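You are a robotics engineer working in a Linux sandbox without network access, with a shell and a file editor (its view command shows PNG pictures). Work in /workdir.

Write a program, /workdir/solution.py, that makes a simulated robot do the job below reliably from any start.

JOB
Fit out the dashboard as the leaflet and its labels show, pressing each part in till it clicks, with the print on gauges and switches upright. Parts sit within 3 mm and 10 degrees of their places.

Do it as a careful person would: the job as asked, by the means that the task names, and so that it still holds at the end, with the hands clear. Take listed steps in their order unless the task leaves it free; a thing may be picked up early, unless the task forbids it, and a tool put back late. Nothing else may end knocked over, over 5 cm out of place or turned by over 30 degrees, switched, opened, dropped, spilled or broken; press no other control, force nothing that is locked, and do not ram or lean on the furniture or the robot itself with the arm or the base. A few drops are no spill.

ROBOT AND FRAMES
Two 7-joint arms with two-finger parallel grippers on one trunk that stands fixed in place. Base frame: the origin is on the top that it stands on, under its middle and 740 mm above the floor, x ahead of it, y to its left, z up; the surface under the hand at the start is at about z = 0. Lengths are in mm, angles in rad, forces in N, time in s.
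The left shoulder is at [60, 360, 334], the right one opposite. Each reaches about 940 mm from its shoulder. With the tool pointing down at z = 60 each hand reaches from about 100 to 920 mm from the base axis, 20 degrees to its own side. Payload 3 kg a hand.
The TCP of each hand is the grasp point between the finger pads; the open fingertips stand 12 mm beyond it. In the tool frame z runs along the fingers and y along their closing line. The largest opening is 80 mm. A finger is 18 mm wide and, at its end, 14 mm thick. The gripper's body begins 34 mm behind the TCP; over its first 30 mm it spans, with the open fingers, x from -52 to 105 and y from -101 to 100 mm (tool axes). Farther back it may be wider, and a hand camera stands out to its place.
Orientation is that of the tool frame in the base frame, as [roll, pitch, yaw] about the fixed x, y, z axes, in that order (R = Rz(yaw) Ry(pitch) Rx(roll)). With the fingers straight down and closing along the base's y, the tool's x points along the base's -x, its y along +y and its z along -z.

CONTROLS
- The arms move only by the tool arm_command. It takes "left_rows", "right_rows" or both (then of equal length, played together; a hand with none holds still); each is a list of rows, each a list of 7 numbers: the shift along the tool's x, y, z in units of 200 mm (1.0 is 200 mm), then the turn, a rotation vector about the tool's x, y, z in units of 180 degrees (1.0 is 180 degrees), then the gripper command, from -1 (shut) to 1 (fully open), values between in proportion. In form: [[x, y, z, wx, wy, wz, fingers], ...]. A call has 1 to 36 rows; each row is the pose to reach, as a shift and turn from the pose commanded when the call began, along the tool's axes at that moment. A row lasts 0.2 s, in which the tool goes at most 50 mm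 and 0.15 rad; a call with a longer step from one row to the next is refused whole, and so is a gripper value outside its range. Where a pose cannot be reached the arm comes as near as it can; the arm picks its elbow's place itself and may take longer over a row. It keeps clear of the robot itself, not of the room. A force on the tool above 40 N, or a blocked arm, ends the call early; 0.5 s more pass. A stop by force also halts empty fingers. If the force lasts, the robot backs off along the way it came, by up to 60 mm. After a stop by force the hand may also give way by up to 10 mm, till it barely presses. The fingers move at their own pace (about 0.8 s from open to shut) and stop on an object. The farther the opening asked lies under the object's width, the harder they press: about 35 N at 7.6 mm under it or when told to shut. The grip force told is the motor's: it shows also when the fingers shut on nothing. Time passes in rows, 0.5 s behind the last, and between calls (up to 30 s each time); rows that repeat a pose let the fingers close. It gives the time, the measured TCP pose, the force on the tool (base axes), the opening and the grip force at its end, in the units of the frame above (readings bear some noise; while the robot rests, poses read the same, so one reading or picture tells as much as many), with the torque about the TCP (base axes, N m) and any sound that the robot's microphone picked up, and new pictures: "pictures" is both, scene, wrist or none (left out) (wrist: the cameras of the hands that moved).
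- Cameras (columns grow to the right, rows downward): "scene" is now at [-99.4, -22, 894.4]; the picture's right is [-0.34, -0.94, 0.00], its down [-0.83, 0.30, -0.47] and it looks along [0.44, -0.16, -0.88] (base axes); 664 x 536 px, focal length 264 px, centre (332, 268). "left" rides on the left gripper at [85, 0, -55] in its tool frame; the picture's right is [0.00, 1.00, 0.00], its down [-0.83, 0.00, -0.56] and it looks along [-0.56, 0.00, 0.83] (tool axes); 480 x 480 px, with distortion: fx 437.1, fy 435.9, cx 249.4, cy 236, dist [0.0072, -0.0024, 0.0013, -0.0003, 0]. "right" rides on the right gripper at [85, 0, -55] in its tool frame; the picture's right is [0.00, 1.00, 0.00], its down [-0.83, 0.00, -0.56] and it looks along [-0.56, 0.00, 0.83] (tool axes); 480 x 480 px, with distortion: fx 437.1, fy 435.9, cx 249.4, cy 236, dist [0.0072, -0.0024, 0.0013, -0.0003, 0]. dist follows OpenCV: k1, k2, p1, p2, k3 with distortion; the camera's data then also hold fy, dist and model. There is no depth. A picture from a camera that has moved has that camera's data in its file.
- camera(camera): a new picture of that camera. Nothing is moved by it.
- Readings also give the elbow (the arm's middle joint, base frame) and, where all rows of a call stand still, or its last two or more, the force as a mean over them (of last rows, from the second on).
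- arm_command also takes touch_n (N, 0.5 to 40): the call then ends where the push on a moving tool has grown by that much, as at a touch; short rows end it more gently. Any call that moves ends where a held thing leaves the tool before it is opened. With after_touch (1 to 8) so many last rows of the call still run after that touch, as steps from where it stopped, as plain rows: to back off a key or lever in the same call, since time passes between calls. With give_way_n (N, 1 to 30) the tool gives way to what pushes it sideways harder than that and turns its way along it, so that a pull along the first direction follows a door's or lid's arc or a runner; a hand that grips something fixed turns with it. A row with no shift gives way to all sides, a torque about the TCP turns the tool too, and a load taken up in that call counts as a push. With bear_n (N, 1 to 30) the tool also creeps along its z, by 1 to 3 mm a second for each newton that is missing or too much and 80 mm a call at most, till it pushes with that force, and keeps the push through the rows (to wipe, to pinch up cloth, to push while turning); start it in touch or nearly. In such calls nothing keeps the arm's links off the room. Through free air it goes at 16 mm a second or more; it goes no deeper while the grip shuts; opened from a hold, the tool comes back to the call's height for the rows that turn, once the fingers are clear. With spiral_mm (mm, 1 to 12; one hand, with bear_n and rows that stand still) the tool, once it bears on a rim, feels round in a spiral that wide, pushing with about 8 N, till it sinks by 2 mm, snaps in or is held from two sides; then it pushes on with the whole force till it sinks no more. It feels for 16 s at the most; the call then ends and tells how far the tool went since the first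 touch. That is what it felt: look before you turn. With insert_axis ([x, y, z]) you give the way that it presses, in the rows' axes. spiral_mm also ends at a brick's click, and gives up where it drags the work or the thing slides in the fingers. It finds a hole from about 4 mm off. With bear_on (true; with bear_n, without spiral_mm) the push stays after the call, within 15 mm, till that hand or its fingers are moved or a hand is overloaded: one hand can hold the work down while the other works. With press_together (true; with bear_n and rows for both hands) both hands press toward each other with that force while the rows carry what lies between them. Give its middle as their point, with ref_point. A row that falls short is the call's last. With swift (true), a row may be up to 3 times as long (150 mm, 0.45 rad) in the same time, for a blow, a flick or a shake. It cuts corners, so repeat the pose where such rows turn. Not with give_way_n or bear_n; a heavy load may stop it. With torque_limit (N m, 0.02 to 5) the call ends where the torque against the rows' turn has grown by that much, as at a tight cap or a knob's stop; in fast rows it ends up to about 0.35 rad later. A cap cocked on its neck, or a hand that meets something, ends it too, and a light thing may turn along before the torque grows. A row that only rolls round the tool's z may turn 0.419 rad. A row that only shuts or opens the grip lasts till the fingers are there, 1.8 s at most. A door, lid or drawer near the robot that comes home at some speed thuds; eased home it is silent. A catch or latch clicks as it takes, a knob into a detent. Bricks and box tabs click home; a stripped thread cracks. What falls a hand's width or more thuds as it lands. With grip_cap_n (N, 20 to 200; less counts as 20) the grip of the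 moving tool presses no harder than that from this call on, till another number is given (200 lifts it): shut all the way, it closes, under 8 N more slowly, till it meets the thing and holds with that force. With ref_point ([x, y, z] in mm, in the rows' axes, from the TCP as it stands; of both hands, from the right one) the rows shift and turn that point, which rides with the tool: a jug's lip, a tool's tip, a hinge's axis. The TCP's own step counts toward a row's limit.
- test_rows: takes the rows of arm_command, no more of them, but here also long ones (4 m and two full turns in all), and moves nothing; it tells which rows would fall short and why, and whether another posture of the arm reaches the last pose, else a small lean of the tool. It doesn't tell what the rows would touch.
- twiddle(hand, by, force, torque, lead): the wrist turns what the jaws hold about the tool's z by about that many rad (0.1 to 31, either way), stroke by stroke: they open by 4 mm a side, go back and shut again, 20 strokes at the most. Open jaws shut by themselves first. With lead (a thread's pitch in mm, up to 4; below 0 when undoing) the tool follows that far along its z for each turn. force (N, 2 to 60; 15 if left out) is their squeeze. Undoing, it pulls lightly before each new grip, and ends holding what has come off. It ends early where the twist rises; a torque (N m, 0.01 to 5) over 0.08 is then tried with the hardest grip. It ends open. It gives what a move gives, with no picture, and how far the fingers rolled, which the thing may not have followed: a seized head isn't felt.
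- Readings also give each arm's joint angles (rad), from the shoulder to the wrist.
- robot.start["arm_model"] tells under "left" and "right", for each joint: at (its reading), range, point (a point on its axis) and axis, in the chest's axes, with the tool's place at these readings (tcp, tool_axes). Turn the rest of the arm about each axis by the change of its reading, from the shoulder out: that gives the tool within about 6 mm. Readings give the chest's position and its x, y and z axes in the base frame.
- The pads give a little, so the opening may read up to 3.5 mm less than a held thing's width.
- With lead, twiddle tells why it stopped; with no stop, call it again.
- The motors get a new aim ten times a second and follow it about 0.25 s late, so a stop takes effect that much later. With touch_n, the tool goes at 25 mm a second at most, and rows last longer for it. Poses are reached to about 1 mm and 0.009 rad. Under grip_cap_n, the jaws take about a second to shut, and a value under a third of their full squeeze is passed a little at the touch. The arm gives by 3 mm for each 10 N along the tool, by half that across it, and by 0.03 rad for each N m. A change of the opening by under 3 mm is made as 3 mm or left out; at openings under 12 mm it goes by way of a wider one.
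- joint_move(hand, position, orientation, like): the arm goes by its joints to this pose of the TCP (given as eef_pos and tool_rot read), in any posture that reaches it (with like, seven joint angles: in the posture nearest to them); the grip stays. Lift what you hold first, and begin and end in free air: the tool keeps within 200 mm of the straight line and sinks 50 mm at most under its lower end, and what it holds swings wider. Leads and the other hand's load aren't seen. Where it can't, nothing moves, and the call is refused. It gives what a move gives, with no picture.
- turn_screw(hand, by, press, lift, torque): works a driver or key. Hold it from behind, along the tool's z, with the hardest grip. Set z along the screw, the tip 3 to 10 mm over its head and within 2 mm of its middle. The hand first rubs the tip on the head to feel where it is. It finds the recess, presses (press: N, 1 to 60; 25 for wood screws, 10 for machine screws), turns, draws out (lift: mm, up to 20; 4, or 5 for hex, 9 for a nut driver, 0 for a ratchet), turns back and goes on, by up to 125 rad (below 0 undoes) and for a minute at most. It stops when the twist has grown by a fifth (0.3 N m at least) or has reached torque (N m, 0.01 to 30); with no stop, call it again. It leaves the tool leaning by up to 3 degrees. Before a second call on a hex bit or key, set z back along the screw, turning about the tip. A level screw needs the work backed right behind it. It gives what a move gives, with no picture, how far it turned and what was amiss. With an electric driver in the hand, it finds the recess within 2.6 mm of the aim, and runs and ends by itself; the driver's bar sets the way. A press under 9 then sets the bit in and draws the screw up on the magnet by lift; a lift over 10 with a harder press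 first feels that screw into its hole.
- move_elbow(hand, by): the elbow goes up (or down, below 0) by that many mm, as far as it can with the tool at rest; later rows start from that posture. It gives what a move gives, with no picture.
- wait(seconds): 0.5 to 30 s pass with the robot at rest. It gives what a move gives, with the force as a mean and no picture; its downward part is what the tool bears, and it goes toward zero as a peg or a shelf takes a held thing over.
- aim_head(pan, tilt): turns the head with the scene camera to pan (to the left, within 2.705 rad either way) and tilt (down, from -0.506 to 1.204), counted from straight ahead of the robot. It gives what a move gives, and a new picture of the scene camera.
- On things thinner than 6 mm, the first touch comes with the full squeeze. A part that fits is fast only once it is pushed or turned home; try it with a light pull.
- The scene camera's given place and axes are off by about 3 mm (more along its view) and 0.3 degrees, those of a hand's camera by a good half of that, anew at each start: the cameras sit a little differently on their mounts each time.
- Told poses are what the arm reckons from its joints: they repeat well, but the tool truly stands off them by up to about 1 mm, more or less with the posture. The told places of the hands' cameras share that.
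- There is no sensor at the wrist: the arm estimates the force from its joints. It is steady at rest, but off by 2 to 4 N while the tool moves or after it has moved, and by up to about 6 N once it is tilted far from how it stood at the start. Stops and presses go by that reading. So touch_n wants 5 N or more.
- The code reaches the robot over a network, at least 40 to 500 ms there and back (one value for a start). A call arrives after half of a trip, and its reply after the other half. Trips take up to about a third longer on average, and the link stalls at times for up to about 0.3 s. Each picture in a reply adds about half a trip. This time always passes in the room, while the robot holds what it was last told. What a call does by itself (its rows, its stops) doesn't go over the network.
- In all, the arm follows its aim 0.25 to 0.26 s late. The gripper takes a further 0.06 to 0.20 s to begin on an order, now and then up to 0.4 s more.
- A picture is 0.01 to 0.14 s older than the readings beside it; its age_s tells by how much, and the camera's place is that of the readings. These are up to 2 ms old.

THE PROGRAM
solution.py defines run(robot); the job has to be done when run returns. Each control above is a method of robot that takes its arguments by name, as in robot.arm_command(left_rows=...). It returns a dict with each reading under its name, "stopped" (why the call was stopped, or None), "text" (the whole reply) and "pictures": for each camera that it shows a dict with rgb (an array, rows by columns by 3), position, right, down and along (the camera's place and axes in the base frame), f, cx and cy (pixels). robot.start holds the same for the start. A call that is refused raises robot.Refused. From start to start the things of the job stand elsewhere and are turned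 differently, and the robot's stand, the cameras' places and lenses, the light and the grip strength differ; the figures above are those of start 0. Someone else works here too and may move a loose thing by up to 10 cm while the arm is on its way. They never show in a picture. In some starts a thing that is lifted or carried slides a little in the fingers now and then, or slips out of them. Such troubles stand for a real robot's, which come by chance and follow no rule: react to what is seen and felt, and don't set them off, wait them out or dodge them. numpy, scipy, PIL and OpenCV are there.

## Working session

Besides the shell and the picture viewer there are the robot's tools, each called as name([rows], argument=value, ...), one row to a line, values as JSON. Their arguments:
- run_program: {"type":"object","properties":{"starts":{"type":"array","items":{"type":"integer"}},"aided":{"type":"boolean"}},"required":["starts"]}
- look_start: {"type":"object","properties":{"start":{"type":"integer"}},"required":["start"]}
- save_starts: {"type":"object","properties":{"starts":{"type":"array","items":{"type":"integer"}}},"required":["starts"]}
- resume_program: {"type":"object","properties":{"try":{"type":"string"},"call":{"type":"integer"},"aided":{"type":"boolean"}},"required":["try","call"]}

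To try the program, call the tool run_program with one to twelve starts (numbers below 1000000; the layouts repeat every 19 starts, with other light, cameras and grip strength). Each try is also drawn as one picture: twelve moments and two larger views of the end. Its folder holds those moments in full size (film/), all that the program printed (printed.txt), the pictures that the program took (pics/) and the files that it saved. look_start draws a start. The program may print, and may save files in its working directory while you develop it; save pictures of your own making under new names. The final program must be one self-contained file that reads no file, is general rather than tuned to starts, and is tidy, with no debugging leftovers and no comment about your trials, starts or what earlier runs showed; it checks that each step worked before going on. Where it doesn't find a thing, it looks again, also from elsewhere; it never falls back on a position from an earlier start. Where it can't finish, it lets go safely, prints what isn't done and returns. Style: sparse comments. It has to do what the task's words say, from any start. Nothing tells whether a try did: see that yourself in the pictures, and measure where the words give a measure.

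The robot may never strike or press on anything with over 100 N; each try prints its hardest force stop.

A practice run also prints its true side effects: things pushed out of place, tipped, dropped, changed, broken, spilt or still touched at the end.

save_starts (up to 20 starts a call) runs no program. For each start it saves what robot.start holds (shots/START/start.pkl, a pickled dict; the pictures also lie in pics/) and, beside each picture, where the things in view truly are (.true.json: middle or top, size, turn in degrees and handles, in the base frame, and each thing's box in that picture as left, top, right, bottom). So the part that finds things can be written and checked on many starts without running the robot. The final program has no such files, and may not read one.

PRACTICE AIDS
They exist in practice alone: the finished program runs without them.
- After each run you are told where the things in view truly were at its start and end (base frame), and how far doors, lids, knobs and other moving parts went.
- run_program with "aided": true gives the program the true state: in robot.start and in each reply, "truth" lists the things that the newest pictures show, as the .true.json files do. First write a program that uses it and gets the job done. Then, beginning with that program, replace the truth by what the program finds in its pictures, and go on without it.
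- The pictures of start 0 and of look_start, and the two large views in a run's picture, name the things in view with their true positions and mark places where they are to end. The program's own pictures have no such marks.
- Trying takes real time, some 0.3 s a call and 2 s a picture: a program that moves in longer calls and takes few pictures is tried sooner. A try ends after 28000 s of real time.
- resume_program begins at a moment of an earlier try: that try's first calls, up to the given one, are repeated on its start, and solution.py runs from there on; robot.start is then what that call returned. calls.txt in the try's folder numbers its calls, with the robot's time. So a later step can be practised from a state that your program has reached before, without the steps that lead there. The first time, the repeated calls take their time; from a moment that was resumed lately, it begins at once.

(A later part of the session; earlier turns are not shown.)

```bash
cd /workdir; cat src/p1*.py src/p2*.py
```

```text
"""Fits out the dashboard: gauges, switches, fuses, fuse cover, outlet, stop button and cap.

Lengths are in mm, angles in rad. A pose is a 4 x 4 matrix in the base frame. The frame of a part
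has its origin in the middle of its foot, z up and y toward the top of its print.
"""
import copy
import itertools
from dataclasses import dataclass

import cv2
import numpy as np
from scipy.optimize import linear_sum_assignment
from scipy.spatial import ConvexHull
from scipy.spatial.transform import Rotation
from scipy.stats import theilslopes

HANDS = ("left", "right")
OTHER = {"left": "right", "right": "left"}
UP = np.array([0.0, 0.0, 1.0])
inv = np.linalg.inv
norm = np.linalg.norm


class Trouble(Exception):
    """A step did not work."""


class Slip(Exception):
    """The held part has left the hand."""


# ---------------------------------------------------------------- poses

def pose(position=(0, 0, 0), turn=(0, 0, 0)):
    T = np.eye(4)
    T[:3, :3] = Rotation.from_rotvec(turn).as_matrix()
    T[:3, 3] = position
    return T


def flat(x, y, z=0.0, yaw=0.0):
    return pose((x, y, z), (0, 0, yaw))


def raised(T, height):
    return flat(0, 0, height) @ T


def carry(T, points):
    return np.asarray(points, float) @ T[:3, :3].T + T[:3, 3]


def carry_balls(T, balls):
    return np.column_stack([carry(T, balls[:, :3]), balls[:, 3]])


def yaw_of(T):
    return np.arctan2(T[1, 0], T[0, 0])


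def turn_of(T):
    return Rotation.from_matrix(T[:3, :3]).as_rotvec()


def upright(T):
    return T[2, 2] > 0.8


def wrap(angle):
    return (angle + np.pi) % (2 * np.pi) - np.pi


def tool_down(position, heading, lean=0.0):
    """Tool pose whose camera looks toward heading; a lean above 0 steepens its view."""
    return flat(*position, heading) @ pose(turn=(0, np.pi + lean, 0))


# ---------------------------------------------------------------- arm model

def spin(axis, angles):
    K = np.cross(np.eye(3), axis)
    angles = np.asarray(angles)[..., None, None]
    return np.eye(3) + np.sin(angles) * K + (1 - np.cos(angles)) * (K @ K)


def angle_about(axis, a, b):
    return np.arctan2(np.cross(a, b) @ axis, np.sum(a * b, -1) - (a @ axis) * (b @ axis))


def two_turns(first, second, a, b, sign):
    """Angles about two square axes with spin(first) @ spin(second) @ a = b; nan where none."""
    s, t = b @ first, a @ second
    rest = np.sum(b * b, -1) - s * s - t * t
    out = sign * np.sqrt(np.where(rest >= 0, rest, np.nan))
    mid = s[:, None] * first + t[:, None] * second + out[:, None] * np.cross(first, second)
    return angle_about(first, mid, b), angle_about(second, a, mid)


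def turned(R, v):
    return (R @ v[..., None])[..., 0]


PALM_BALLS = ([(0, y, -66, 33) for y in (-68, -34, 0, 34, 68)]
              + [(85, 0, -62, 28), (55, 0, -85, 24), (-33, 0, -58, 23)])
WRIST_BALLS = [(0, 0, -125, 45), (0, 0, -170, 45), (0, 0, -215, 48), (0, 0, -258, 44)]
MAST_BALLS = np.array([(0, 0, 20, 52), (0, 0, 62, 38)]
                      + [(x, y, 95, 14) for x in range(-100, 61, 20) for y in (-14, 14)]
                      + [(18 - 0.19 * z, 0, z, 36) for z in range(140, 900, 45)], float)


def gaps(centres, radii, balls):
    """Least distance from each set of balls to other balls."""
    square = (np.sum(centres ** 2, -1)[..., None] + np.sum(balls[..., None, :, :3] ** 2, -1)
              - 2 * centres @ balls[..., :3].swapaxes(-1, -2))
    return (np.sqrt(abs(square)) - radii[:, None] - balls[..., None, :, 3]).min((-1, -2))


class Arm:
    """Kinematics of one arm, and its shape as balls."""

    def __init__(self, model, chest):
        self.at = np.array(model["at"])
        self.low, self.high = np.array(model["range"]).T
        self.axis = np.array(model["axis"])
        self.axis /= norm(self.axis, axis=1, keepdims=True)
        self.point = np.array(model["point"]) + chest
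        self.tool = pose(np.array(model["tcp"]) + chest,
                         Rotation.from_matrix(np.array(model["tool_axes"]).T).as_rotvec())
        a, p = self.axis, self.point
        self.shoulder, elbow, wrist = p[1], p[3], p[4]
        back = a[4] * np.sign(a[4] @ (elbow - wrist))
        side = np.sign(a[0][2])
        balls = [(0, (*p[0][:2], z), r) for z, r in ((20, 80), (80, 72), (140, 60), (200, 60))]
        balls += [(0, p[0] * (1, 1, 0) + (-80, 0, 50), 75)]
        balls += [(1, p[1] + s * a[1], 62) for s in (-65, 0, 65)]
        balls += [(1, p[1] - 70 * UP - 35 * side * a[1], 60)]
        balls += [(2, p[1] + s * (p[2] - p[1]), 62) for s in (0.3, 0.5, 0.7, 0.9)]
        balls += [(3, elbow + s * a[3], 60) for s in (-55, 0, 55)]
        balls += [(4, wrist + s * back, 60) for s in (340, 280, 225)]
        balls += [(5, wrist + s * back + 78 * side * a[5], r) for s, r in ((190, 38), (140, 34), (90, 34))]
        balls += [(5, wrist + 75 * side * a[5], 52), (6, wrist, 52)]
        balls += [(7, carry(self.tool, b[:3]), b[3]) for b in PALM_BALLS + WRIST_BALLS]
        self.link, self.centre, self.radius = (np.array(c) for c in zip(*balls))

    def links(self, Q):
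        R, t = [np.tile(np.eye(3), (len(Q), 1, 1))], [np.zeros((len(Q), 3))]
        for j in range(7):
            S = spin(self.axis[j], Q[:, j] - self.at[j])
            t.append(t[-1] + turned(R[-1], self.point[j] - S @ self.point[j]))
            R.append(R[-1] @ S)
        return np.stack(R, 1), np.stack(t, 1)

    def shape(self, Q):
        """Ball centres and tool poses of these postures."""
        R, t = self.links(np.atleast_2d(Q))
        T = np.tile(np.eye(4), (len(R), 1, 1))
        T[:, :3, :3], T[:, :3, 3] = R[:, 7], t[:, 7]
        return turned(R[:, self.link], self.centre) + t[:, self.link], T @ self.tool

    def balls(self, q):
        return np.column_stack([self.shape(q)[0][0], self.radius])

    def own_room(self, centres):
        """Room to spare between the arm and itself or the camera mast."""
        link, radius = self.link, self.radius
        balls = np.concatenate([centres, np.tile(radius[:, None], (len(centres), 1, 1))], 2)
        palm = np.flatnonzero(link == 7)[:len(PALM_BALLS)]
        pairs = ((link >= 5, link <= 1, 32), (link == 7, link == 2, 28), (palm, np.isin(link, (4, 5)), 5))
        found = [gaps(centres[:, a], radius[a], balls[:, b]) - margin for a, b, margin in pairs]
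        return np.min(found + [gaps(centres[:, link > 1], radius[link > 1], MAST_BALLS) - 3], 0)

    def postures(self, T):
        """The postures that reach a tool pose, swept over the last joint."""
        a, p, shoulder = self.axis, self.point, self.shoulder
        last = np.tile(np.arange(self.low[6], self.high[6], 0.03) - self.at[6], 4)
        wrist_side, shoulder_side = np.repeat([[1, 1, -1, -1], [1, -1, 1, -1]], len(last) // 4, 1)
        G = T @ inv(self.tool)
        undo = spin(a[6], -last)
        R6 = G[:3, :3] @ undo
        reach = shoulder - carry(G, p[6] + undo @ (p[4] - p[6]))
        upper, fore = (v - (v @ a[3]) * a[3] for v in (shoulder - p[3], p[4] - p[3]))
        cos = (upper @ upper + fore @ fore - np.sum(reach ** 2, 1)) / (2 * norm(upper) * norm(fore))
        elbow = angle_about(a[3], fore, upper) - np.arccos(np.where(abs(cos) <= 1, cos, np.nan))
        seen = spin(a[3], -elbow) @ (shoulder - p[3]) + p[3] - p[4]
        fifth, sixth = two_turns(a[4], a[5], turned(R6.swapaxes(1, 2), reach), seen, wrist_side)
        R3 = R6 @ spin(a[5], -sixth) @ spin(a[4], -fifth) @ spin(a[3], -elbow)
        first, second = two_turns(a[0], a[1], np.tile(a[2], (len(last), 1)), R3 @ a[2], shoulder_side)
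        rest = spin(a[1], -second) @ spin(a[0], -first) @ R3
        third = angle_about(a[2], a[3], rest @ a[3])
        Q = np.column_stack([first, second, third, elbow, fifth, sixth, last]) + self.at
        Q = self.low + (Q - self.low) % (2 * np.pi)
        return Q[(Q <= self.high).all(1)]

    def slack(self, Q):
        return np.minimum(Q - self.low, self.high - Q).min(-1)


# ---------------------------------------------------------------- obstacles and motion

def box(T, size, centre=(0, 0, 0)):
    return inv(T @ pose(centre)), np.array(size) / 2


def box_gaps(centres, radii, boxes):
    """Least distance from each set of balls to the boxes."""
    least = np.full(centres.shape[:-2], np.inf)
    for back, half in boxes:
        d = abs(carry(back, centres)) - half
        d = norm(np.maximum(d, 0), axis=-1) + np.minimum(d.max(-1), 0)
        least = np.minimum(least, (d - radii).min(-1))
    return least


def finger_balls(opening):
    one = np.array([(x, 7, z, 7) for x in (-3, 3) for z in (5, -4)] + [(0, 12, -15, 10), (0, 17, -27, 11)], float)
    one[:, 1] += opening / 2
    return np.vstack([one, one * (1, -1, 1, 1)])


def tool_balls(opening):
    """The fingers and the underside of the hand, more finely than the arm's balls."""
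    under = ([(x, y, -46, 12) for x in (-14, 14) for y in range(-90, 91, 20)]
             + [(x, y, -50, 12) for x in (-40, 76, 94) for y in (-10, 10)])
    return np.vstack([finger_balls(opening), under])


REAR_BALLS = np.array([(0, y, -70, 33) for y in (-68, -34, 0, 34, 68)]
                      + [(-30, 0, -65, 23), (0, 0, -105, 52), (0, 0, -150, 48)], float)


class Body:
    """The robot: its readings, and moves that keep clear of the room."""

    def __init__(self, robot):
        self.robot = robot
        self.readings = dict(robot.start)
        chest = np.array(self.readings["chest position"])
        self.arm = {h: Arm(self.readings["arm_model"][h], chest) for h in HANDS}
        self.opening = {h: self.readings[h + "_opening"] for h in HANDS}
        self.load = {h: [] for h in HANDS}
        self.bumps = {h: [] for h in HANDS}
        self.resting, self.clicks, self.pops = {}, 0, 0
        self.walls, self.tall, self.low = [], [], []
        self.random = np.random.default_rng(0)

    def call(self, name, **arguments):
        reply = getattr(self.robot, name)(**arguments)
        before = {h: self.joints(h) for h in HANDS}  #dev
        self.readings.update(reply)
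        self.calls = getattr(self, "calls", 0) + 1  #dev
        for h in HANDS:  #dev
            if name == "arm_command" and norm(self.joints(h) - before[h]) > 0.5: log(f"    drift {h} {(self.joints(h) - before[h]).round(2).tolist()}")  #dev
            if "like" in arguments and h == arguments["hand"] and norm(self.joints(h) - arguments["like"]) > 0.5: log(f"    unlike {h} {(self.joints(h) - arguments['like']).round(2).tolist()}")  #dev
        for line in reply["text"].splitlines():  #dev
            if line.startswith("heard") and line != "heard: snap" or "left the tool" in line or "passed its limit" in line or "block" in line or "slid" in line: log("    ! " + name + " " + line[:200])  #dev
        heard = " ".join(line for line in reply["text"].splitlines() if line.startswith("heard"))
        self.clicks += "snap" in heard or "click" in heard
        self.pops += "pop" in heard
        stopped = reply.get("stopped") or ""
        for hand in HANDS:
            if self.load[hand] and ("left the tool" in stopped or self.width(hand) < 2):
                self.load[hand] = []
                raise Slip()
        return stopped

    def tool(self, hand):
        turn = Rotation.from_euler("xyz", self.readings[hand + "_tool_rot"]).as_rotvec()
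        return pose(self.readings[hand + "_eef_pos"], turn)

    def joints(self, hand):
        return np.array(self.readings[hand + "_joint angles"])

    def width(self, hand):
        return self.readings[hand + "_opening"]

    def balls(self, hand):
        return self.arm[hand].balls(self.joints(hand))

    def rows(self, hand, target, step):
        change = inv(self.tool(hand)) @ target
        shift, turn = change[:3, 3], turn_of(change)
        count = min(int(max(norm(shift) / step, norm(turn) / 0.1)) + 1, 33)
        fingers = float(np.clip(self.opening[hand] / 40 - 1, -1, 1))
        return [[*(shift * k / count / 200).tolist(), *(turn * k / count / np.pi).tolist(), fingers]
                for k in range(1, count + 1)]

    def slide(self, hand, target, step=25.0, **options):
        """A short straight move; gives why it stopped, if it did."""
        for _ in range(2):
            stopped = self.call("arm_command", **{hand + "_rows": self.rows(hand, target, step)}, **options)
            if stopped or options or norm((self.tool(hand) - target)[:3, 3]) < 3:
                break
        return stopped

    def stay(self, hand, count=1, **options):
        rows = self.rows(hand, self.tool(hand), 1.0) * count
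        return self.call("arm_command", **{hand + "_rows": rows}, **options)

    def grip(self, hand, opening):
        self.opening[hand] = opening
        self.stay(hand, 2)

    def push(self, hand, force, **options):
        """Bears straight down; tells whether something clicked."""
        clicks = self.clicks
        self.stay(hand, 3, bear_n=force, insert_axis=(-self.tool(hand)[2, :3]).tolist(), **options)
        return self.clicks > clicks

    def room(self, hand, Q, other, moving=False):
        """Room to spare at these postures; a moving arm keeps well above the low things too."""
        arm = self.arm[hand]
        centres, T = arm.shape(Q)
        free, radius = centres[:, arm.link > 1], arm.radius[arm.link > 1]
        found = [arm.own_room(centres), gaps(free, radius, other) - 33,
                 box_gaps(free, radius, self.walls) - 50, box_gaps(free, radius, self.tall) - 10 - 12 * moving,
                 (free[..., 2] - radius).min(1) - 8]
        if moving:
            tips = np.vstack([finger_balls(self.opening[hand])[[0, 6]] + (0, 0, 0, 8), *self.load[hand]])
            ends = tips[:, :3] @ T[:, :3, :3].swapaxes(1, 2) + T[:, None, :3, 3]
            found += [box_gaps(np.hstack([free, ends]), np.append(radius, tips[:, 3]), self.tall + self.low) - 15,
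                      gaps(ends, tips[:, 3], np.vstack([other, self.fixed_balls(hand)])) - 22,
                      gaps(ends, tips[:, 3], MAST_BALLS) - 5, -300 * T[:, 2, 2] - 60, 620 - T[:, 2, 3]]
            found += [200 * (norm(Q - bump, axis=1) - 0.3) for bump in self.bumps[hand]]
        return np.min(found, 0)

    def fixed_balls(self, hand):
        """What stays in place of an arm however it turns."""
        arm = self.arm[hand]
        return np.vstack([self.balls(hand)[arm.link == 0], (*arm.shoulder, 62)])

    def reach(self, hand, poses):
        """Cost and postures of the best way to run through nearby tool poses; None if there is none."""
        arm, other = self.arm[hand], self.fixed_balls(OTHER[hand])
        ways, cost = None, 0
        for T in reversed(poses):
            Q = arm.postures(T)
            Q = Q[(arm.slack(Q) > 0.08) & (Q[:, 3] > 0.62)]
            if ways is not None and len(Q):
                step = norm(ways[0][:, None] - Q, axis=2)
                Q, cost = Q[step.argmin(1)], cost + np.where(step.min(1) < 0.9, 0, np.inf)
            if not len(Q):
                return None
            spare = self.room(hand, Q, other)
            strain = (0.5 * Q[:, 2] ** 2 + 0.5 * Q[:, 4] ** 2 + 2 * np.exp(-arm.slack(Q) / 0.15)
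                      + 2 * np.exp((0.62 - Q[:, 3]) / 0.2) + 2 * np.exp(-abs(spare) / 12))
            cost = cost + np.where(spare > 0, strain / len(poses), np.inf)
            keep = np.isfinite(cost)
            if not keep.any():
                return None
            ways, cost = [W[keep] for W in [Q] + (ways or [])], cost[keep]
        best = cost.argmin()
        return cost[best], np.array([W[best] for W in ways])

    def route(self, hand, goal):
        """Postures from here to the goal with free straight runs of the joints between them."""
        arm, start, other = self.arm[hand], self.joints(hand), self.balls(OTHER[hand])
        if self.room(hand, goal, other)[0] < -5:
            raise Trouble(f"no room for the {hand} arm")
        tight = np.minimum(self.room(hand, np.array([start, goal]), other, True) - 4, 0)

        def free(a, b):
            Q = np.linspace(a, b, int(norm(b - a) / 0.04) + 2)
            away = np.array([norm(Q - start, axis=1), norm(Q - goal, axis=1)])
            allowed = (tight[:, None] * np.clip(1.5 - away / 0.5, 0, 1)).min(0)
            return (self.room(hand, Q, other, True) >= allowed).all()

        if free(start, goal):
            return [goal]
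        trees = [[[start]], [[goal]]]
        for attempt in range(1500):
            mine, theirs = trees[attempt % 2], trees[1 - attempt % 2]
            aim = start + self.random.random() * (goal - start) + self.random.normal(0, 0.25 + attempt / 600, 7)
            aim = np.clip(aim, arm.low + 0.08, arm.high - 0.08)
            near = min(mine, key=lambda way: norm(way[-1] - aim))
            aim = near[-1] + (aim - near[-1]) * min(1, 0.8 / norm(aim - near[-1]))
            if not free(near[-1], aim):
                continue
            mine.append(near + [aim])
            facing = min(theirs, key=lambda way: norm(way[-1] - aim))
            if free(aim, facing[-1]):
                way = (mine[-1] + facing[::-1])[::-1 if attempt % 2 else 1]
                short = [0]
                while short[-1] < len(way) - 1:
                    here = short[-1]
                    short.append(next(k for k in range(len(way) - 1, here, -1)
                                      if k == here + 1 or free(way[here], way[k])))
                return [way[k] for k in short[1:]]
        raise Trouble(f"no free way for the {hand} arm")

    def swing(self, hand, goal, first):
        """Runs the joints to a posture, in pieces that keep the tool's way straight; tells if they got there."""
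        arm, start = self.arm[hand], self.joints(hand)
        poses = arm.shape(np.linspace(start, goal, 11))[1]
        path = poses[:, :3, 3]
        bow = norm(path - np.linspace(path[0], path[-1], 11), axis=1).max()
        if bow > 90 or path[:, 2].min() < min(path[0, 2], path[-1, 2]) - 25:
            return self.swing(hand, (start + goal) / 2, first) and self.swing(hand, goal, first)
        turn = Rotation.from_matrix(poses[-1, :3, :3]).as_euler("xyz")
        try:
            stopped = self.call("joint_move", hand=hand, position=path[-1].tolist(),
                                orientation=turn.tolist(), like=goal.tolist())
        except self.robot.Refused:
            log(f"    refused {hand} {start.round(2).tolist()} {goal.round(2).tolist()}")  #dev
            other = self.joints(OTHER[hand])
            if first:
                self.make_way(OTHER[hand], np.vstack([arm.balls(start), arm.balls(goal)]), 200)
            if norm(self.joints(OTHER[hand]) - other) < 0.05:
                any(self.slide(hand, T, 30) for T in poses[2:7:2])
            return False
        if stopped:
            ahead = goal - self.joints(hand)
            self.bumps[hand].append(self.joints(hand) + 0.3 * ahead / max(norm(ahead), 0.3))
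            raise Trouble(f"the {hand} arm met something")
        return norm(self.joints(hand) - goal) < 0.8

    def travel(self, hand, goal, first=True):
        """Takes an arm to a posture; the other gives way if this one comes first."""
        target = self.arm[hand].shape(goal)[1][0]
        for attempt in range(6):
            off = inv(self.tool(hand)) @ target
            if norm(off[:3, 3]) < 4 and norm(turn_of(off)) < 0.03 and norm(self.joints(hand) - goal) < 1 + attempt / 2:
                return
            all(self.swing(hand, q, first) for q in self.route(hand, goal))
        raise Trouble(f"the {hand} arm does not get there")

    def rests(self, hand):
        """Postures in free air ahead of the shoulders, with the tool about down."""
        arm = self.arm[hand]
        Q = self.random.uniform((-2, -0.9, -1, 1.0, -0.6, -0.4, -2), (2, 0.7, 1, 2.9, 0.6, 0.4, 2), (6000, 7))
        Q[:, 5] += np.pi - Q[:, 1] - Q[:, 3]
        x, _, z = arm.shape(Q)[1][:, :3, 3].T
        Q = Q[(arm.slack(Q) > 0.15) & (x > 100) & (z > 200)]
        return Q[self.room(hand, Q, self.fixed_balls(OTHER[hand]), True) > 8][:500]

    def make_way(self, hand, balls, margin=70.0):
        """Folds an arm away from the given balls, unless it is as well where it is."""
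        arm, here = self.arm[hand], self.joints(hand)
        if hand not in self.resting:
            self.resting[hand] = self.rests(hand)
        Q = self.resting[hand]
        Q = np.vstack([here, Q[self.room(hand, Q, self.balls(OTHER[hand]), True) > 5]])
        centres = arm.shape(Q)[0]
        gap = np.array([gaps(centres[:, arm.link == k], arm.radius[arm.link == k], balls) for k in range(1, 8)])
        crowding = norm(np.maximum(margin - gap, 0), axis=0) + 10 * np.maximum(40 - gap.min(0), 0)
        cost = crowding + 6 * norm(Q - here, axis=1)
        for k in cost.argsort()[:3]:
            try:
                return self.travel(hand, Q[k], False)
            except Trouble:
                continue

    def approach(self, hand, postures):
        """Clears the other arm from these postures and from the way there, and goes to the first of them."""
        arm, other = self.arm[hand], OTHER[hand]
        passing = np.linspace(self.joints(hand), postures[0], 5)[1:-1]
        there, between = (np.vstack([arm.balls(q)[arm.link > 1] for q in Q]) for Q in (postures, passing))
        balls = np.vstack([there, between * (1, 1, 1, 0.3)])
        if gaps(balls[:, :3], balls[:, 3], self.balls(other)[arm.link > 0]) < 55:
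            self.make_way(other, balls)
        if gaps(there[:, :3], there[:, 3], self.balls(other)[arm.link > 0]) < 40:
            self.make_way(hand, self.balls(other)[arm.link > 1], 200)
            self.make_way(other, there)
        self.travel(hand, postures[0])
```

```bash
cd /workdir; cat src/p3*.py src/p4*.py
```

```text
# ---------------------------------------------------------------- shapes

COLOURS = dict(bench=(110, 128, 110), black=(36, 36, 35), hollow=(18, 18, 18), dark=(56, 56, 56),
               slate=(90, 96, 100), grey=(132, 134, 135), steel=(150, 151, 143), glass=(106, 122, 114),
               white=(230, 230, 220), paper=(190, 188, 175), red=(190, 52, 46), orange=(225, 120, 45),
               yellow=(210, 180, 45), green=(50, 135, 70), blue=(55, 95, 175), purple=(115, 60, 140),
               tan=(190, 155, 100), wood=(145, 110, 70))


def tone(rgb):
    """Lightness and two tints, all 0 for the bench."""
    level = np.log((np.asarray(rgb, np.float32) + 20) / np.add(COLOURS["bench"], 20, dtype=np.float32))
    return level @ np.array([[1 / 6, 1, 0], [1 / 6, -1, -1], [1 / 6, 0, 1]], np.float32)


def circle(radius, x=0.0, y=0.0):
    angles = np.arange(32) * np.pi / 16
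    return np.column_stack([x + radius * np.cos(angles), y + radius * np.sin(angles)])


def oblong(width, length, x=0.0, y=0.0, yaw=0.0):
    corners = np.array([(-1, -1, 0), (1, -1, 0), (1, 1, 0), (-1, 1, 0)]) * (width / 2, length / 2, 0)
    return carry(flat(x, y, 0, yaw), corners)[:, :2]


class Solid:
    """A convex prism, or a hole of that form; its top may have another outline and a slope."""

    def __init__(self, outline, low, high, colour, top=None, slope=0.0, hole=False):
        top = outline if top is None else top
        self.foot = np.column_stack([outline, np.full(len(outline), low)])
        self.head = np.column_stack([top, high + slope * top[:, 1]])
        along = np.roll(self.foot, -1, 0) - self.foot
        self.normal = np.vstack([np.cross(along, self.head - self.foot), -UP, (0, -slope, 1)])
        self.normal /= norm(self.normal, axis=1, keepdims=True)
        self.offset = np.sum(self.normal * np.vstack([self.foot, self.foot[0], self.head[0]]), 1)
        self.colours = [colour] * len(outline) + ["hollow" if hole else colour, colour]
        self.corners = np.vstack([self.foot, self.head])
        self.middle = self.corners.mean(0)
        self.radius = norm(self.corners - self.middle, axis=1).max()
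        self.hole = hole

    def placed(self, T):
        new = copy.copy(self)
        new.foot, new.head = carry(T, self.foot), carry(T, self.head)
        new.corners, new.middle = carry(T, self.corners), carry(T, self.middle)
        new.normal = self.normal @ T[:3, :3].T
        new.offset = self.offset + new.normal @ T[:3, 3]
        return new

    def edges(self, spacing):
        """Points on the edges, each with its direction and its two faces."""
        n = len(self.foot)
        for k in range(n):
            after = (k + 1) % n
            for a, b, faces in ((self.foot[k], self.foot[after], (k, n)),
                                (self.head[k], self.head[after], (k, n if self.hole else n + 1)),
                                (self.foot[after], self.head[after], (k, after))):
                count = round(norm(b - a) / spacing + 0.25)
                for share in (np.arange(count) + 0.5) / max(count, 1):
                    yield a + share * (b - a), (b - a) / norm(b - a), faces

    def gap(self, points):
        outside = points @ self.normal.T - self.offset
        side, end = outside[:, :-2].max(1), outside[:, -2:].max(1)
        return np.where((side > 0) & (end > 0), np.hypot(side, end), np.maximum(side, end))

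    def meet(self, origin, rays):
        """Depth and face at which rays of unit length meet it."""
        slant = rays @ self.normal.T
        depth = (self.offset - self.normal @ origin) / np.where(slant == 0, 1e-9, slant)
        enter, leave = np.where(slant < 0, depth, -np.inf), np.where(slant < 0, np.inf, depth)
        near, face = enter.max(1), enter.argmax(1)
        met = (near < leave.min(1)) & (near > 0)
        if self.hole:
            met, face = met & (face == len(self.normal) - 1), leave.argmin(1)
        return np.where(met, near, np.inf), face


class Shape:
    """Coloured solids in one frame."""

    def __init__(self, solids, spacing=2.5):
        self.solids = solids
        self.first = np.cumsum([0] + [len(s.normal) for s in solids])
        self.tones = tone([COLOURS[c] for s in solids for c in s.colours])
        self.normals = np.vstack([-s.normal if s.hole else s.normal for s in solids])
        self.corners = np.vstack([s.corners for s in solids if not s.hole])
        low, high = self.corners.min(0), self.corners.max(0)
        self.middle, self.size = (low + high) / 2, high - low
        self.radius = norm(self.corners - self.middle, axis=1).max()
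        out = norm(self.corners[:, :2], axis=1)
        self.waist = self.corners[out > out.max() - 0.1].mean(0)
        edges = [(point, way, np.add(faces, first)) for s, first in zip(solids, self.first)
                 for point, way, faces in s.edges(spacing)]
        self.points, self.ways, self.sides = (np.array(c) for c in zip(*edges))

    def grounded(self, T):
        return raised(T, -carry(T, self.corners)[:, 2].min())

    def lying(self, down):
        """Its pose on a level surface, with about this direction of its own pointing down."""
        planes = ConvexHull(self.corners).equations
        planes = planes[planes[:, :3] @ down > 0.9 * norm(down)]
        normal = planes[(planes @ (*self.middle, 1)).argmax(), :3]
        return self.grounded(pose(turn=Rotation.align_vectors([-UP], [normal])[0].as_rotvec()))


def joined(things, spacing=2.5):
    return Shape([solid.placed(T) for shape, T in things for solid in shape.solids], spacing)


def render(things, origin, rays):
    """What rays meet among (shape, pose) pairs: the thing's number or -1, the face and the tone."""
    depth, tones = np.full(len(rays), np.inf), np.zeros((len(rays), 3), np.float32)
    which, face = np.full(len(rays), -1), np.zeros(len(rays), int)
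    for number, (shape, T) in enumerate(things):
        start, ways = carry(inv(T), origin), rays @ T[:3, :3]
        shaded = shape.tones + np.outer(0.25 * (shape.normals @ T[2, :3] - 1), (1, 0, 0))
        for solid, first in zip(shape.solids, shape.first):
            to = solid.middle - start
            near = np.flatnonzero(to @ to - (ways @ to) ** 2 < solid.radius ** 2)
            if len(near):
                far, met = solid.meet(start, ways[near])
                front = far < depth[near]
                near, met = near[front], met[front] + first
                depth[near], which[near], face[near], tones[near] = far[front], number, met, shaded[met]
    return which, face, tones


def clearance(balls, things):
    """Least distance from the balls to the (shape, pose) pairs."""
    least = np.inf
    for shape, T in things:
        centres = carry(inv(T), balls[:, :3])
        if (norm(centres - shape.middle, axis=1) - balls[:, 3]).min() < shape.radius + 30:
            least = min(least, *((s.gap(centres) - balls[:, 3]).min() for s in shape.solids if not s.hole))
    return least


def finger_outlines(opening):
    """Corners of convex pieces that cover the fingers, in the tool frame."""
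    tip = [(x, y, z) for x in (-9.5, 9.5) for y, z in ((0, -13), (0, 12.5), (16, 12.5), (20, -13))]
    root = [(x, y, z) for x in (-12, 12) for y, z in ((4, -10), (20, -10), (4, -40), (70, -40))]
    return [(np.array(piece) + (0, opening / 2, 0)) * (1, side, 1) for piece in (tip, root) for side in (-1, 1)]


def gauge(colour):
    return Shape([Solid(circle(25.7), 0, 31, "steel"), Solid(circle(29), 31, 37.5, "glass"),
                  Solid(circle(29), 37.5, 39.8, "steel", circle(27)), Solid(circle(25.2), 39.8, 40, colour)])


def switch(colour):
    return Shape([Solid(oblong(19.4, 35.4), 0, 22.5, "black"), Solid(oblong(24.4, 47), 22.5, 25.3, "black"),
                  Solid(oblong(22.3, 42.3), 25.3, 34.4, colour, slope=0.1),
                  Solid(oblong(12.5, 5.5, 0, 12.1), 34.4, 34.5, "black", slope=0.1)])


def fuse(colour):
    return Shape([Solid(oblong(5.2, 0.8, x), 0, 6.3, "steel") for x in (-4.65, 4.65)]
                 + [Solid(oblong(17.3, 3.6), 6.3, 16.8, colour), Solid(oblong(19, 5), 16.8, 18.7, colour)], 1.2)


def label(colour, width, length):
    return Shape([Solid(oblong(width, length), 0.4, 0.5, colour)])


SWITCH_COLOURS = dict(NAV="green", ANCHOR="white", BILGE="blue", HORN="red", DECK="yellow", PUMP="orange")
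FUSE_COLOURS = {"5 A": "tan", "3 A": "purple", "10 A": "red", "15 A": "blue", "20 A": "yellow", "30 A": "green"}
COLUMNS = -120 + 39.0 * np.arange(6)
PANEL_TOP = 46.0
PANEL = Shape(
    [Solid(oblong(300, 216), -5, 0, "slate"), Solid(oblong(300, 216), -PANEL_TOP, -5, "wood"),
     Solid(oblong(224, 18, -22.5, -78), 0, 9, "dark")]
    + [Solid(circle(r, u, v), -5, 0.01, "slate", hole=True)
       for u, v, r in ((-100, 66, 26.1), (-27, 66, 26.1), (46, 66, 26.1), (115, 68, 14.15), (121, -8, 11.25))]
    + [Solid(oblong(21.6, 37.3, u, -8), -5, 0.01, "slate", hole=True) for u in COLUMNS]
    + [Solid(oblong(15.9, 3.4, u, -78), 2, 9.01, "black", hole=True) for u in COLUMNS], 4)
STAND = Shape([Solid(oblong(222, 44), 0, 3.2, "black"), Solid(oblong(222, 44), 3.2, 15.7, "wood")])
STAND_SLOTS = [flat(x, 0, 9.4) for x in range(-90, 91, 36)]
SLOTS = Shape([Solid(oblong(15.9, 3.4, slot[0, 3]), 15.7, 15.8, "hollow") for slot in STAND_SLOTS])
LEAFLET = Shape([Solid(oblong(420, 4), 0, 265, "white", oblong(420, 4, 0, 135))], 8)
COVER = Shape([Solid(oblong(231, 25), 0, 25.8, "glass")]
              + [Solid(oblong(30, 25, x), 25.8, 26, "red") for x in (-100.5, 100.5)])
OUTLET = Shape([Solid(circle(13.1), 0, 5.4, "glass"), Solid(circle(13.3), 5.4, 35.6, "black"),
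                Solid(circle(17.9), 35.6, 43.6, "black"), Solid(circle(10.4), 20, 43.61, "hollow", hole=True)])
STOP = Shape([Solid(circle(10.7), 0, 26, "black"), Solid(circle(15.4), 26, 33.9, "yellow"),
              Solid(circle(12), 33.9, 40.9, "red"), Solid(circle(12), 40.9, 44, "red", circle(8))])
CAP = Shape([Solid(circle(9), 0, 8, "grey"), Solid(circle(16), 8, 15.8, "grey"),
             Solid(circle(16), 15.8, 17.2, "grey", circle(15))])
PADS = Shape([Solid((np.array(piece) * (side, 1))[::side], 92, 92.01, "black") for side in (1, -1) for piece in (
    [(52.1, 34.0), (41.0, 35.1), (36.8, 29.1), (36.3, 27.4), (37.2, 25.8), (47.0, 25.6)],
    [(52.1, 34.0), (50.8, 42.2), (38.1, 40.4), (35.9, 38.5), (35.2, 36.1), (34.8, 32.9), (35.4, 30.2), (36.8, 29.1)],
    [(50.8, 42.2), (47.5, 48.5), (39.3, 48.5), (37.4, 42.6), (38.1, 40.0)])], 0.8)  # open, in their camera's frame
NEEDLE = flat(0, -5.7, 40.4, 2.54)


# ---------------------------------------------------------------- pictures

SHADOW = 0.22  # a step in lightness at an outline that shade alone can undo


def bench_colour(rgb):
    """The colour of the green bench in a picture, as a list that is empty where little of it shows."""
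    pixels = rgb[::3, ::3].reshape(-1, 3).astype(float)
    green = np.log(pixels + 1) @ (-0.5, 1, -0.5)
    bench = (green > 0.09) & (green < 0.28) & (pixels[:, 1] > 50)
    return [np.median(pixels[bench], 0)] if bench.mean() > 0.08 else []


class Picture:
    """A picture with its camera, and the fitting of shapes to it."""

    def __init__(self, data, bench):
        self.origin = np.array(data["position"], float)
        self.axes = Rotation.from_matrix([data["right"], data["down"], data["along"]]).as_matrix()
        self.focal = np.array([data["f"], data.get("fy", data["f"])])
        self.centre = np.array([data["cx"], data["cy"]])
        self.lens = np.array(data.get("dist", np.zeros(5)), float)
        self.tones = tone(cv2.GaussianBlur((data["rgb"] / bench * COLOURS["bench"]).astype(np.float32), (0, 0), 0.6))
        self.clear = np.ones(data["rgb"].shape[:2], np.uint8)
        self.clear[[0, 1, -2, -1]] = self.clear[:, [0, 1, -2, -1]] = 0

    def without(self, things):
        """What is left of the picture once these things are taken off it."""
        y, x = np.indices(self.clear.shape)
        seen = np.dstack([(np.dstack([x, y]) - self.centre) / self.focal, np.ones_like(x)])
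        drawn = render(things, self.origin, self.rays(self.origin + seen @ self.axes))[2]
        new = copy.copy(self)
        new.tones = self.tones - cv2.GaussianBlur(drawn.reshape(self.tones.shape), (0, 0), 0.9)
        return new

    def hide(self, corners):
        cv2.fillConvexPoly(self.clear, cv2.convexHull(self.project(corners).astype(np.int32)), 0)

    def hide_balls(self, balls):
        for ball in balls[(balls[:, :3] - self.origin) @ self.axes[2] > 1.5 * balls[:, 3]]:
            across = np.linalg.svd(self.rays(ball[:3]))[2][1:]
            self.hide(ball[:3] + circle(ball[3]) @ across)

    def misplacement(self):
        """How far a hand's camera sits from its told place, by the open pads; a list that is empty where unsure."""
        camera = pose(self.origin, Rotation.from_matrix(self.axes.T).as_rotvec())
        T, found = self.fit(PADS, camera, np.array([2, 2, 2.5, 0, 0, 0.003]), frame=camera)
        return [-(inv(camera) @ T)[:3, 3]] if found > 0.6 else []

    def project(self, points):
        seen = (points - self.origin) @ self.axes.T
        x, y = (np.clip(seen[..., k] / np.maximum(seen[..., 2], 1), -2, 2) for k in (0, 1))
        k1, k2, p1, p2, k3 = self.lens
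        square = x * x + y * y
        gain = 1 + square * (k1 + square * (k2 + square * k3)) + 2 * (p1 * y + p2 * x)
        return np.stack([x * gain + p2 * square, y * gain + p1 * square], -1) * self.focal + self.centre

    def rays(self, points):
        rays = points.reshape(-1, 3) - self.origin
        return rays / norm(rays, axis=1, keepdims=True)

    def sample(self, pixels):
        return cv2.remap(self.tones, pixels.astype(np.float32), None, cv2.INTER_LINEAR, borderMode=cv2.BORDER_REPLICATE)

    def shows(self, points):
        pixels = np.clip(np.rint(self.project(points)), 0, np.array(self.clear.shape[::-1]) - 1).astype(int)
        return self.clear[pixels[..., 1], pixels[..., 0]] > 0

    def colours(self, patches, names):
        """Shares out the named colours among patches of points, each to the one it suits best."""
        seen = np.array([np.median(self.sample(self.project(patch)[None])[0], 0) for patch in patches])
        pure = tone([COLOURS[name] for name in names])
        faded = [pure + glare * (tone(COLOURS["white"]) - pure) * (0, 1, 1) for glare in (0, 0.15, 0.3, 0.45)]
        cost = norm((seen[:, None, None] - faded) * (0.7, 1, 1), axis=3).min(1)
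        return {names[k]: patch for patch, k in zip(*linear_sum_assignment(cost ** 2))}

    def needle(self, T):
        """The pose of a gauge, turned so that its red needle lies as in the picture; None if that is hidden."""
        yaws = np.radians(np.arange(360))
        points = carry(T, carry(NEEDLE, np.outer(np.arange(5, 21), (1, 0, 0))) @ spin(UP, yaws).swapaxes(1, 2))
        red = self.sample(self.project(points))[..., 1]
        red = np.clip((red - np.median(red, 0)) * self.shows(points), 0, 0.6).mean(1)
        peak = np.maximum(red - 0.6 * red.max(), 0)
        return self.trued(T @ flat(0, 0, 0, np.angle(peak @ np.exp(1j * yaws)))) if red.max() > 0.08 else None

    def trued(self, T):
        """Turns a nearly right pose of a gauge by the direction of its needle, if enough of that shows."""
        along, across = np.meshgrid(np.arange(3, 21, 0.5), np.arange(-5, 5.1, 0.25), indexing="ij")
        points = carry(T @ NEEDLE, np.dstack([along, across, 0 * along]))
        red = self.sample(self.project(points))[..., 1]
        red = (red - np.median(red, 1, keepdims=True)) * self.shows(points[:, 8:-8]).all(1, keepdims=True)
        weight = np.maximum(red - np.maximum(0.5 * red.max(1, keepdims=True), 0.05), 0)
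        seen = weight.any(1)
        if seen.sum() < 16:
            return T
        slope = theilslopes(np.average(across[seen], 1, weight[seen]), along[seen, 0])[0]
        return T @ flat(0, 0, 0, np.arctan(slope))

    def level(self, centre, cells, step):
        """A level grid round a point, and the picture's tones on it with the shade on the bench evened out."""
        ticks = step * np.arange(-cells, cells + 1)
        grid = np.stack(np.meshgrid(ticks, ticks, [0]), -1)[:, :, 0] + centre
        tones, shown = self.sample(self.project(grid)), self.shows(grid)
        bare = (shown & (norm(tones[..., 1:], axis=2) < 0.07) & (abs(tones[..., 0]) < 0.3)).astype(np.float32)
        shade, weight = (cv2.GaussianBlur(a, (0, 0), 15 / step) for a in (tones[..., 0] * bare, bare))
        tones[..., 0] -= shade / (weight + 0.02)
        return grid, tones * shown[..., None], shown.astype(np.float32)

    def likeness(self, shape, T, others):
        """How well a shape explains what the other things leave unexplained round it; 1 at best."""
        grid, tones, shown = self.level(carry(T, shape.middle), 45, shape.radius / 30)
        (which, _, drawn), (_, _, behind) = (render(things, self.origin, self.rays(grid))
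                                             for things in ([(shape, T), *others], others))
        near = (shown * cv2.dilate((which == 0).reshape(shown.shape).astype(np.uint8), np.ones((9, 9)))).ravel() > 0
        a, b = (tones.reshape(-1, 3) - behind)[near], (drawn - behind)[near]
        return 2 * np.sum(a * b) / (np.sum(a * a) + np.sum(b * b) + 0.2)

    def match(self, shape, rest, centre, radius, yaws, ground):
        """Likeness (1 at best), yaw and place of the shape, lying as rest, for each cell within radius of centre."""
        corners = carry(rest, shape.corners)
        middle, top = carry(rest, shape.middle), corners[:, 2].max()
        centre = np.array([*centre[:2], top])
        breadth, pixel = np.sort(shape.size)[1], norm(centre - self.origin) / self.focal[0]
        step = max(breadth / 36, shape.radius / 60, pixel / 1.5, radius / 160)
        margin, wide = int(max(5, breadth / 8) / step) + 1, int(radius / step)
        slant = min(norm((centre - self.origin)[:2]) / (self.origin[2] - top), 1.5)
        half = int((norm((corners - middle)[:, :2], axis=1).max() + slant * np.ptp(corners[:, 2])) / step) + margin
        grid, tones, shown = self.level(centre, half + wide, step)
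        energy = np.sum(tones ** 2, -1)
        rays = self.rays(grid[wide:wide + 2 * half + 1, wide:wide + 2 * half + 1])
        brush = cv2.getStructuringElement(cv2.MORPH_ELLIPSE, (2 * margin + 1,) * 2)
        likeness = []
        for yaw in yaws:
            T = flat(*centre[:2], 0, yaw) @ flat(*-middle[:2]) @ rest
            which, _, sprite = render([(shape, T)], self.origin, rays)
            mask = cv2.dilate((which >= 0).reshape(2 * half + 1, -1).astype(np.float32), brush)
            sprite[which >= 0] -= tone(COLOURS[ground])
            sprite = cv2.GaussianBlur(sprite.reshape(*mask.shape, 3), (0, 0), 0.9)
            common, there, own = (cv2.matchTemplate(a, b, cv2.TM_CCORR) for a, b in (
                (tones, sprite), (energy, mask), (0.2 + 0.8 * shown, np.sum(sprite ** 2, -1))))
            likeness.append(2 * common / (there + own + 1e-3))
        return np.max(likeness, 0), yaws[np.argmax(likeness, 0)], grid[half:-half, half:-half, :2]

    def search(self, shape, rest, centre, radius, yaws, allowed=None, count=3, ground="bench"):
        """The likeliest poses of a shape that lies as rest near centre, as (likeness, pose), best first."""
        likeness, _, places = self.match(shape, rest, centre, radius, yaws, ground)
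        if allowed:
            likeness[~allowed(places)] = -1
        middle, found = carry(rest, shape.middle), []
        for _ in range(count):
            cell = np.unravel_index(likeness.argmax(), likeness.shape)
            if likeness[cell] < 0.25:
                break
            doubt = 8 + 0.05 * norm(places[cell] - centre[:2])
            near, yaw, place = self.match(shape, rest, places[cell], doubt, yaws, ground)
            best = np.unravel_index(near.argmax(), near.shape)
            found.append((near[best], flat(*place[best], 0, yaw[best]) @ flat(*-middle[:2]) @ rest))
            likeness[norm(places - places[cell], axis=2) < max(12, shape.radius / 3)] = -1
        return sorted(found, key=lambda pair: -pair[0])

    def edges(self, shape, T, others):
        """The shape's visible edge points, their pixels, the direction across and the change of tone there."""
        points = carry(T, shape.points)
        keep = np.flatnonzero(self.shows(points))
        points, pixels = points[keep], self.project(points[keep])
        sight = self.rays(points)
        aside = np.cross(sight, shape.ways[keep] @ T[:3, :3].T)
        aside *= norm(points - self.origin, axis=1, keepdims=True) / (norm(aside, axis=1, keepdims=True) + 1e-9)
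        across = self.project(points + 1e-3 * aside) - pixels
        across /= norm(across, axis=1, keepdims=True) + 1e-9
        things = [(shape, T), *others]
        own, inner, tones = False, True, []
        for side in (-1, 1):
            which, face, _ = render(things, self.origin, self.rays(points + side * 0.3 / self.focal[0] * aside))
            own = own | ((which == 0) & (face[:, None] == shape.sides[keep]).any(1))
            which, _, seen = render(things, self.origin, self.rays(points + side * 1.5 / self.focal[0] * aside))
            inner = inner & (which == 0)
            tones.append(seen)
        change = tones[1] - tones[0]
        change[:, 0] -= np.clip(change[:, 0], -SHADOW, SHADOW) * ~inner
        good = own & (norm(change, axis=1) > 0.12)
        return shape.points[keep][good], pixels[good], across[good], change[good]

    def fit(self, shape, T, spread, others=(), frame=None):
        """Moves a shape till its edges lie on the picture's; gives the pose and the share of edges found.

        spread tells how unsure T is, as a shift and a turn in frame."""
        frame = flat(*carry(T, shape.middle)) if frame is None else frame

        def moved(d):
            return frame @ pose(*np.split(d * spread, 2)) @ inv(frame) @ T

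        d, random, found = np.zeros(6), np.random.default_rng(0), 0.0
        for wide in (1.2, 0.4, 0.12, 0, 0):
            points, pixels, across, change = self.edges(shape, moved(d), others)
            if len(points) < 12:
                return T, 0.0
            slopes = np.column_stack([np.sum((self.project(carry(moved(d + e), points)) - pixels) * across, 1) / 0.01
                                      for e in 0.01 * np.eye(6)])
            sway = wide * np.median(norm(slopes, axis=1))
            reach = int(min(4 * sway, 90)) + 4
            steps = np.arange(-reach, reach + 1)
            contrast = norm(change, axis=1, keepdims=True)
            line = self.sample(pixels[:, None] + steps[:, None] * across[:, None])
            rise = np.sum(np.gradient(line, axis=1) * change[:, None], 2) / contrast ** 2
            weight = np.minimum(contrast[:, 0], 0.4) / np.minimum(contrast, 0.4).sum()
            each = np.arange(len(points))
            if wide:
                merit = cv2.dilate(np.clip(5 * rise - 0.2, 0, 1), np.ones((1, 1 + 2 * int(sway / 6))))
                merit = cv2.GaussianBlur(merit, (0, 1), 0.6 + sway / 8)
                merit[:, [0, -1]] = 0
                trials = wide * random.normal(size=(3000, 6)) * random.uniform(0.2, 1.2, (3000, 1))
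                hits = merit[each, np.clip(np.rint(trials @ slopes.T).astype(int) + reach, 0, 2 * reach)]
                d = d + trials[(hits @ weight - 0.004 * np.sum((d + trials) ** 2, 1)).argmax()]
                continue
            peak = (rise * np.exp(-steps ** 2 / 12))[:, 1:-1].argmax(1) + 1
            before, at, after = (rise[each, peak + k] for k in (-1, 0, 1))
            off = steps[peak] + np.clip((after - before) / np.maximum(4 * at - 2 * (before + after), 1e-6), -1, 1)
            weight, shift = weight * np.clip(10 * at - 0.3, 0, 1), np.zeros(6)
            for _ in range(6):
                trust = 40 * weight / (1 + (off - slopes @ shift) ** 2)
                shift = np.linalg.solve(slopes.T @ (trust[:, None] * slopes) + np.eye(6), slopes.T @ (trust * off) - d)
            d, found = d + shift, weight @ (abs(off - slopes @ shift) < 1.5)
        return moved(d), found
```

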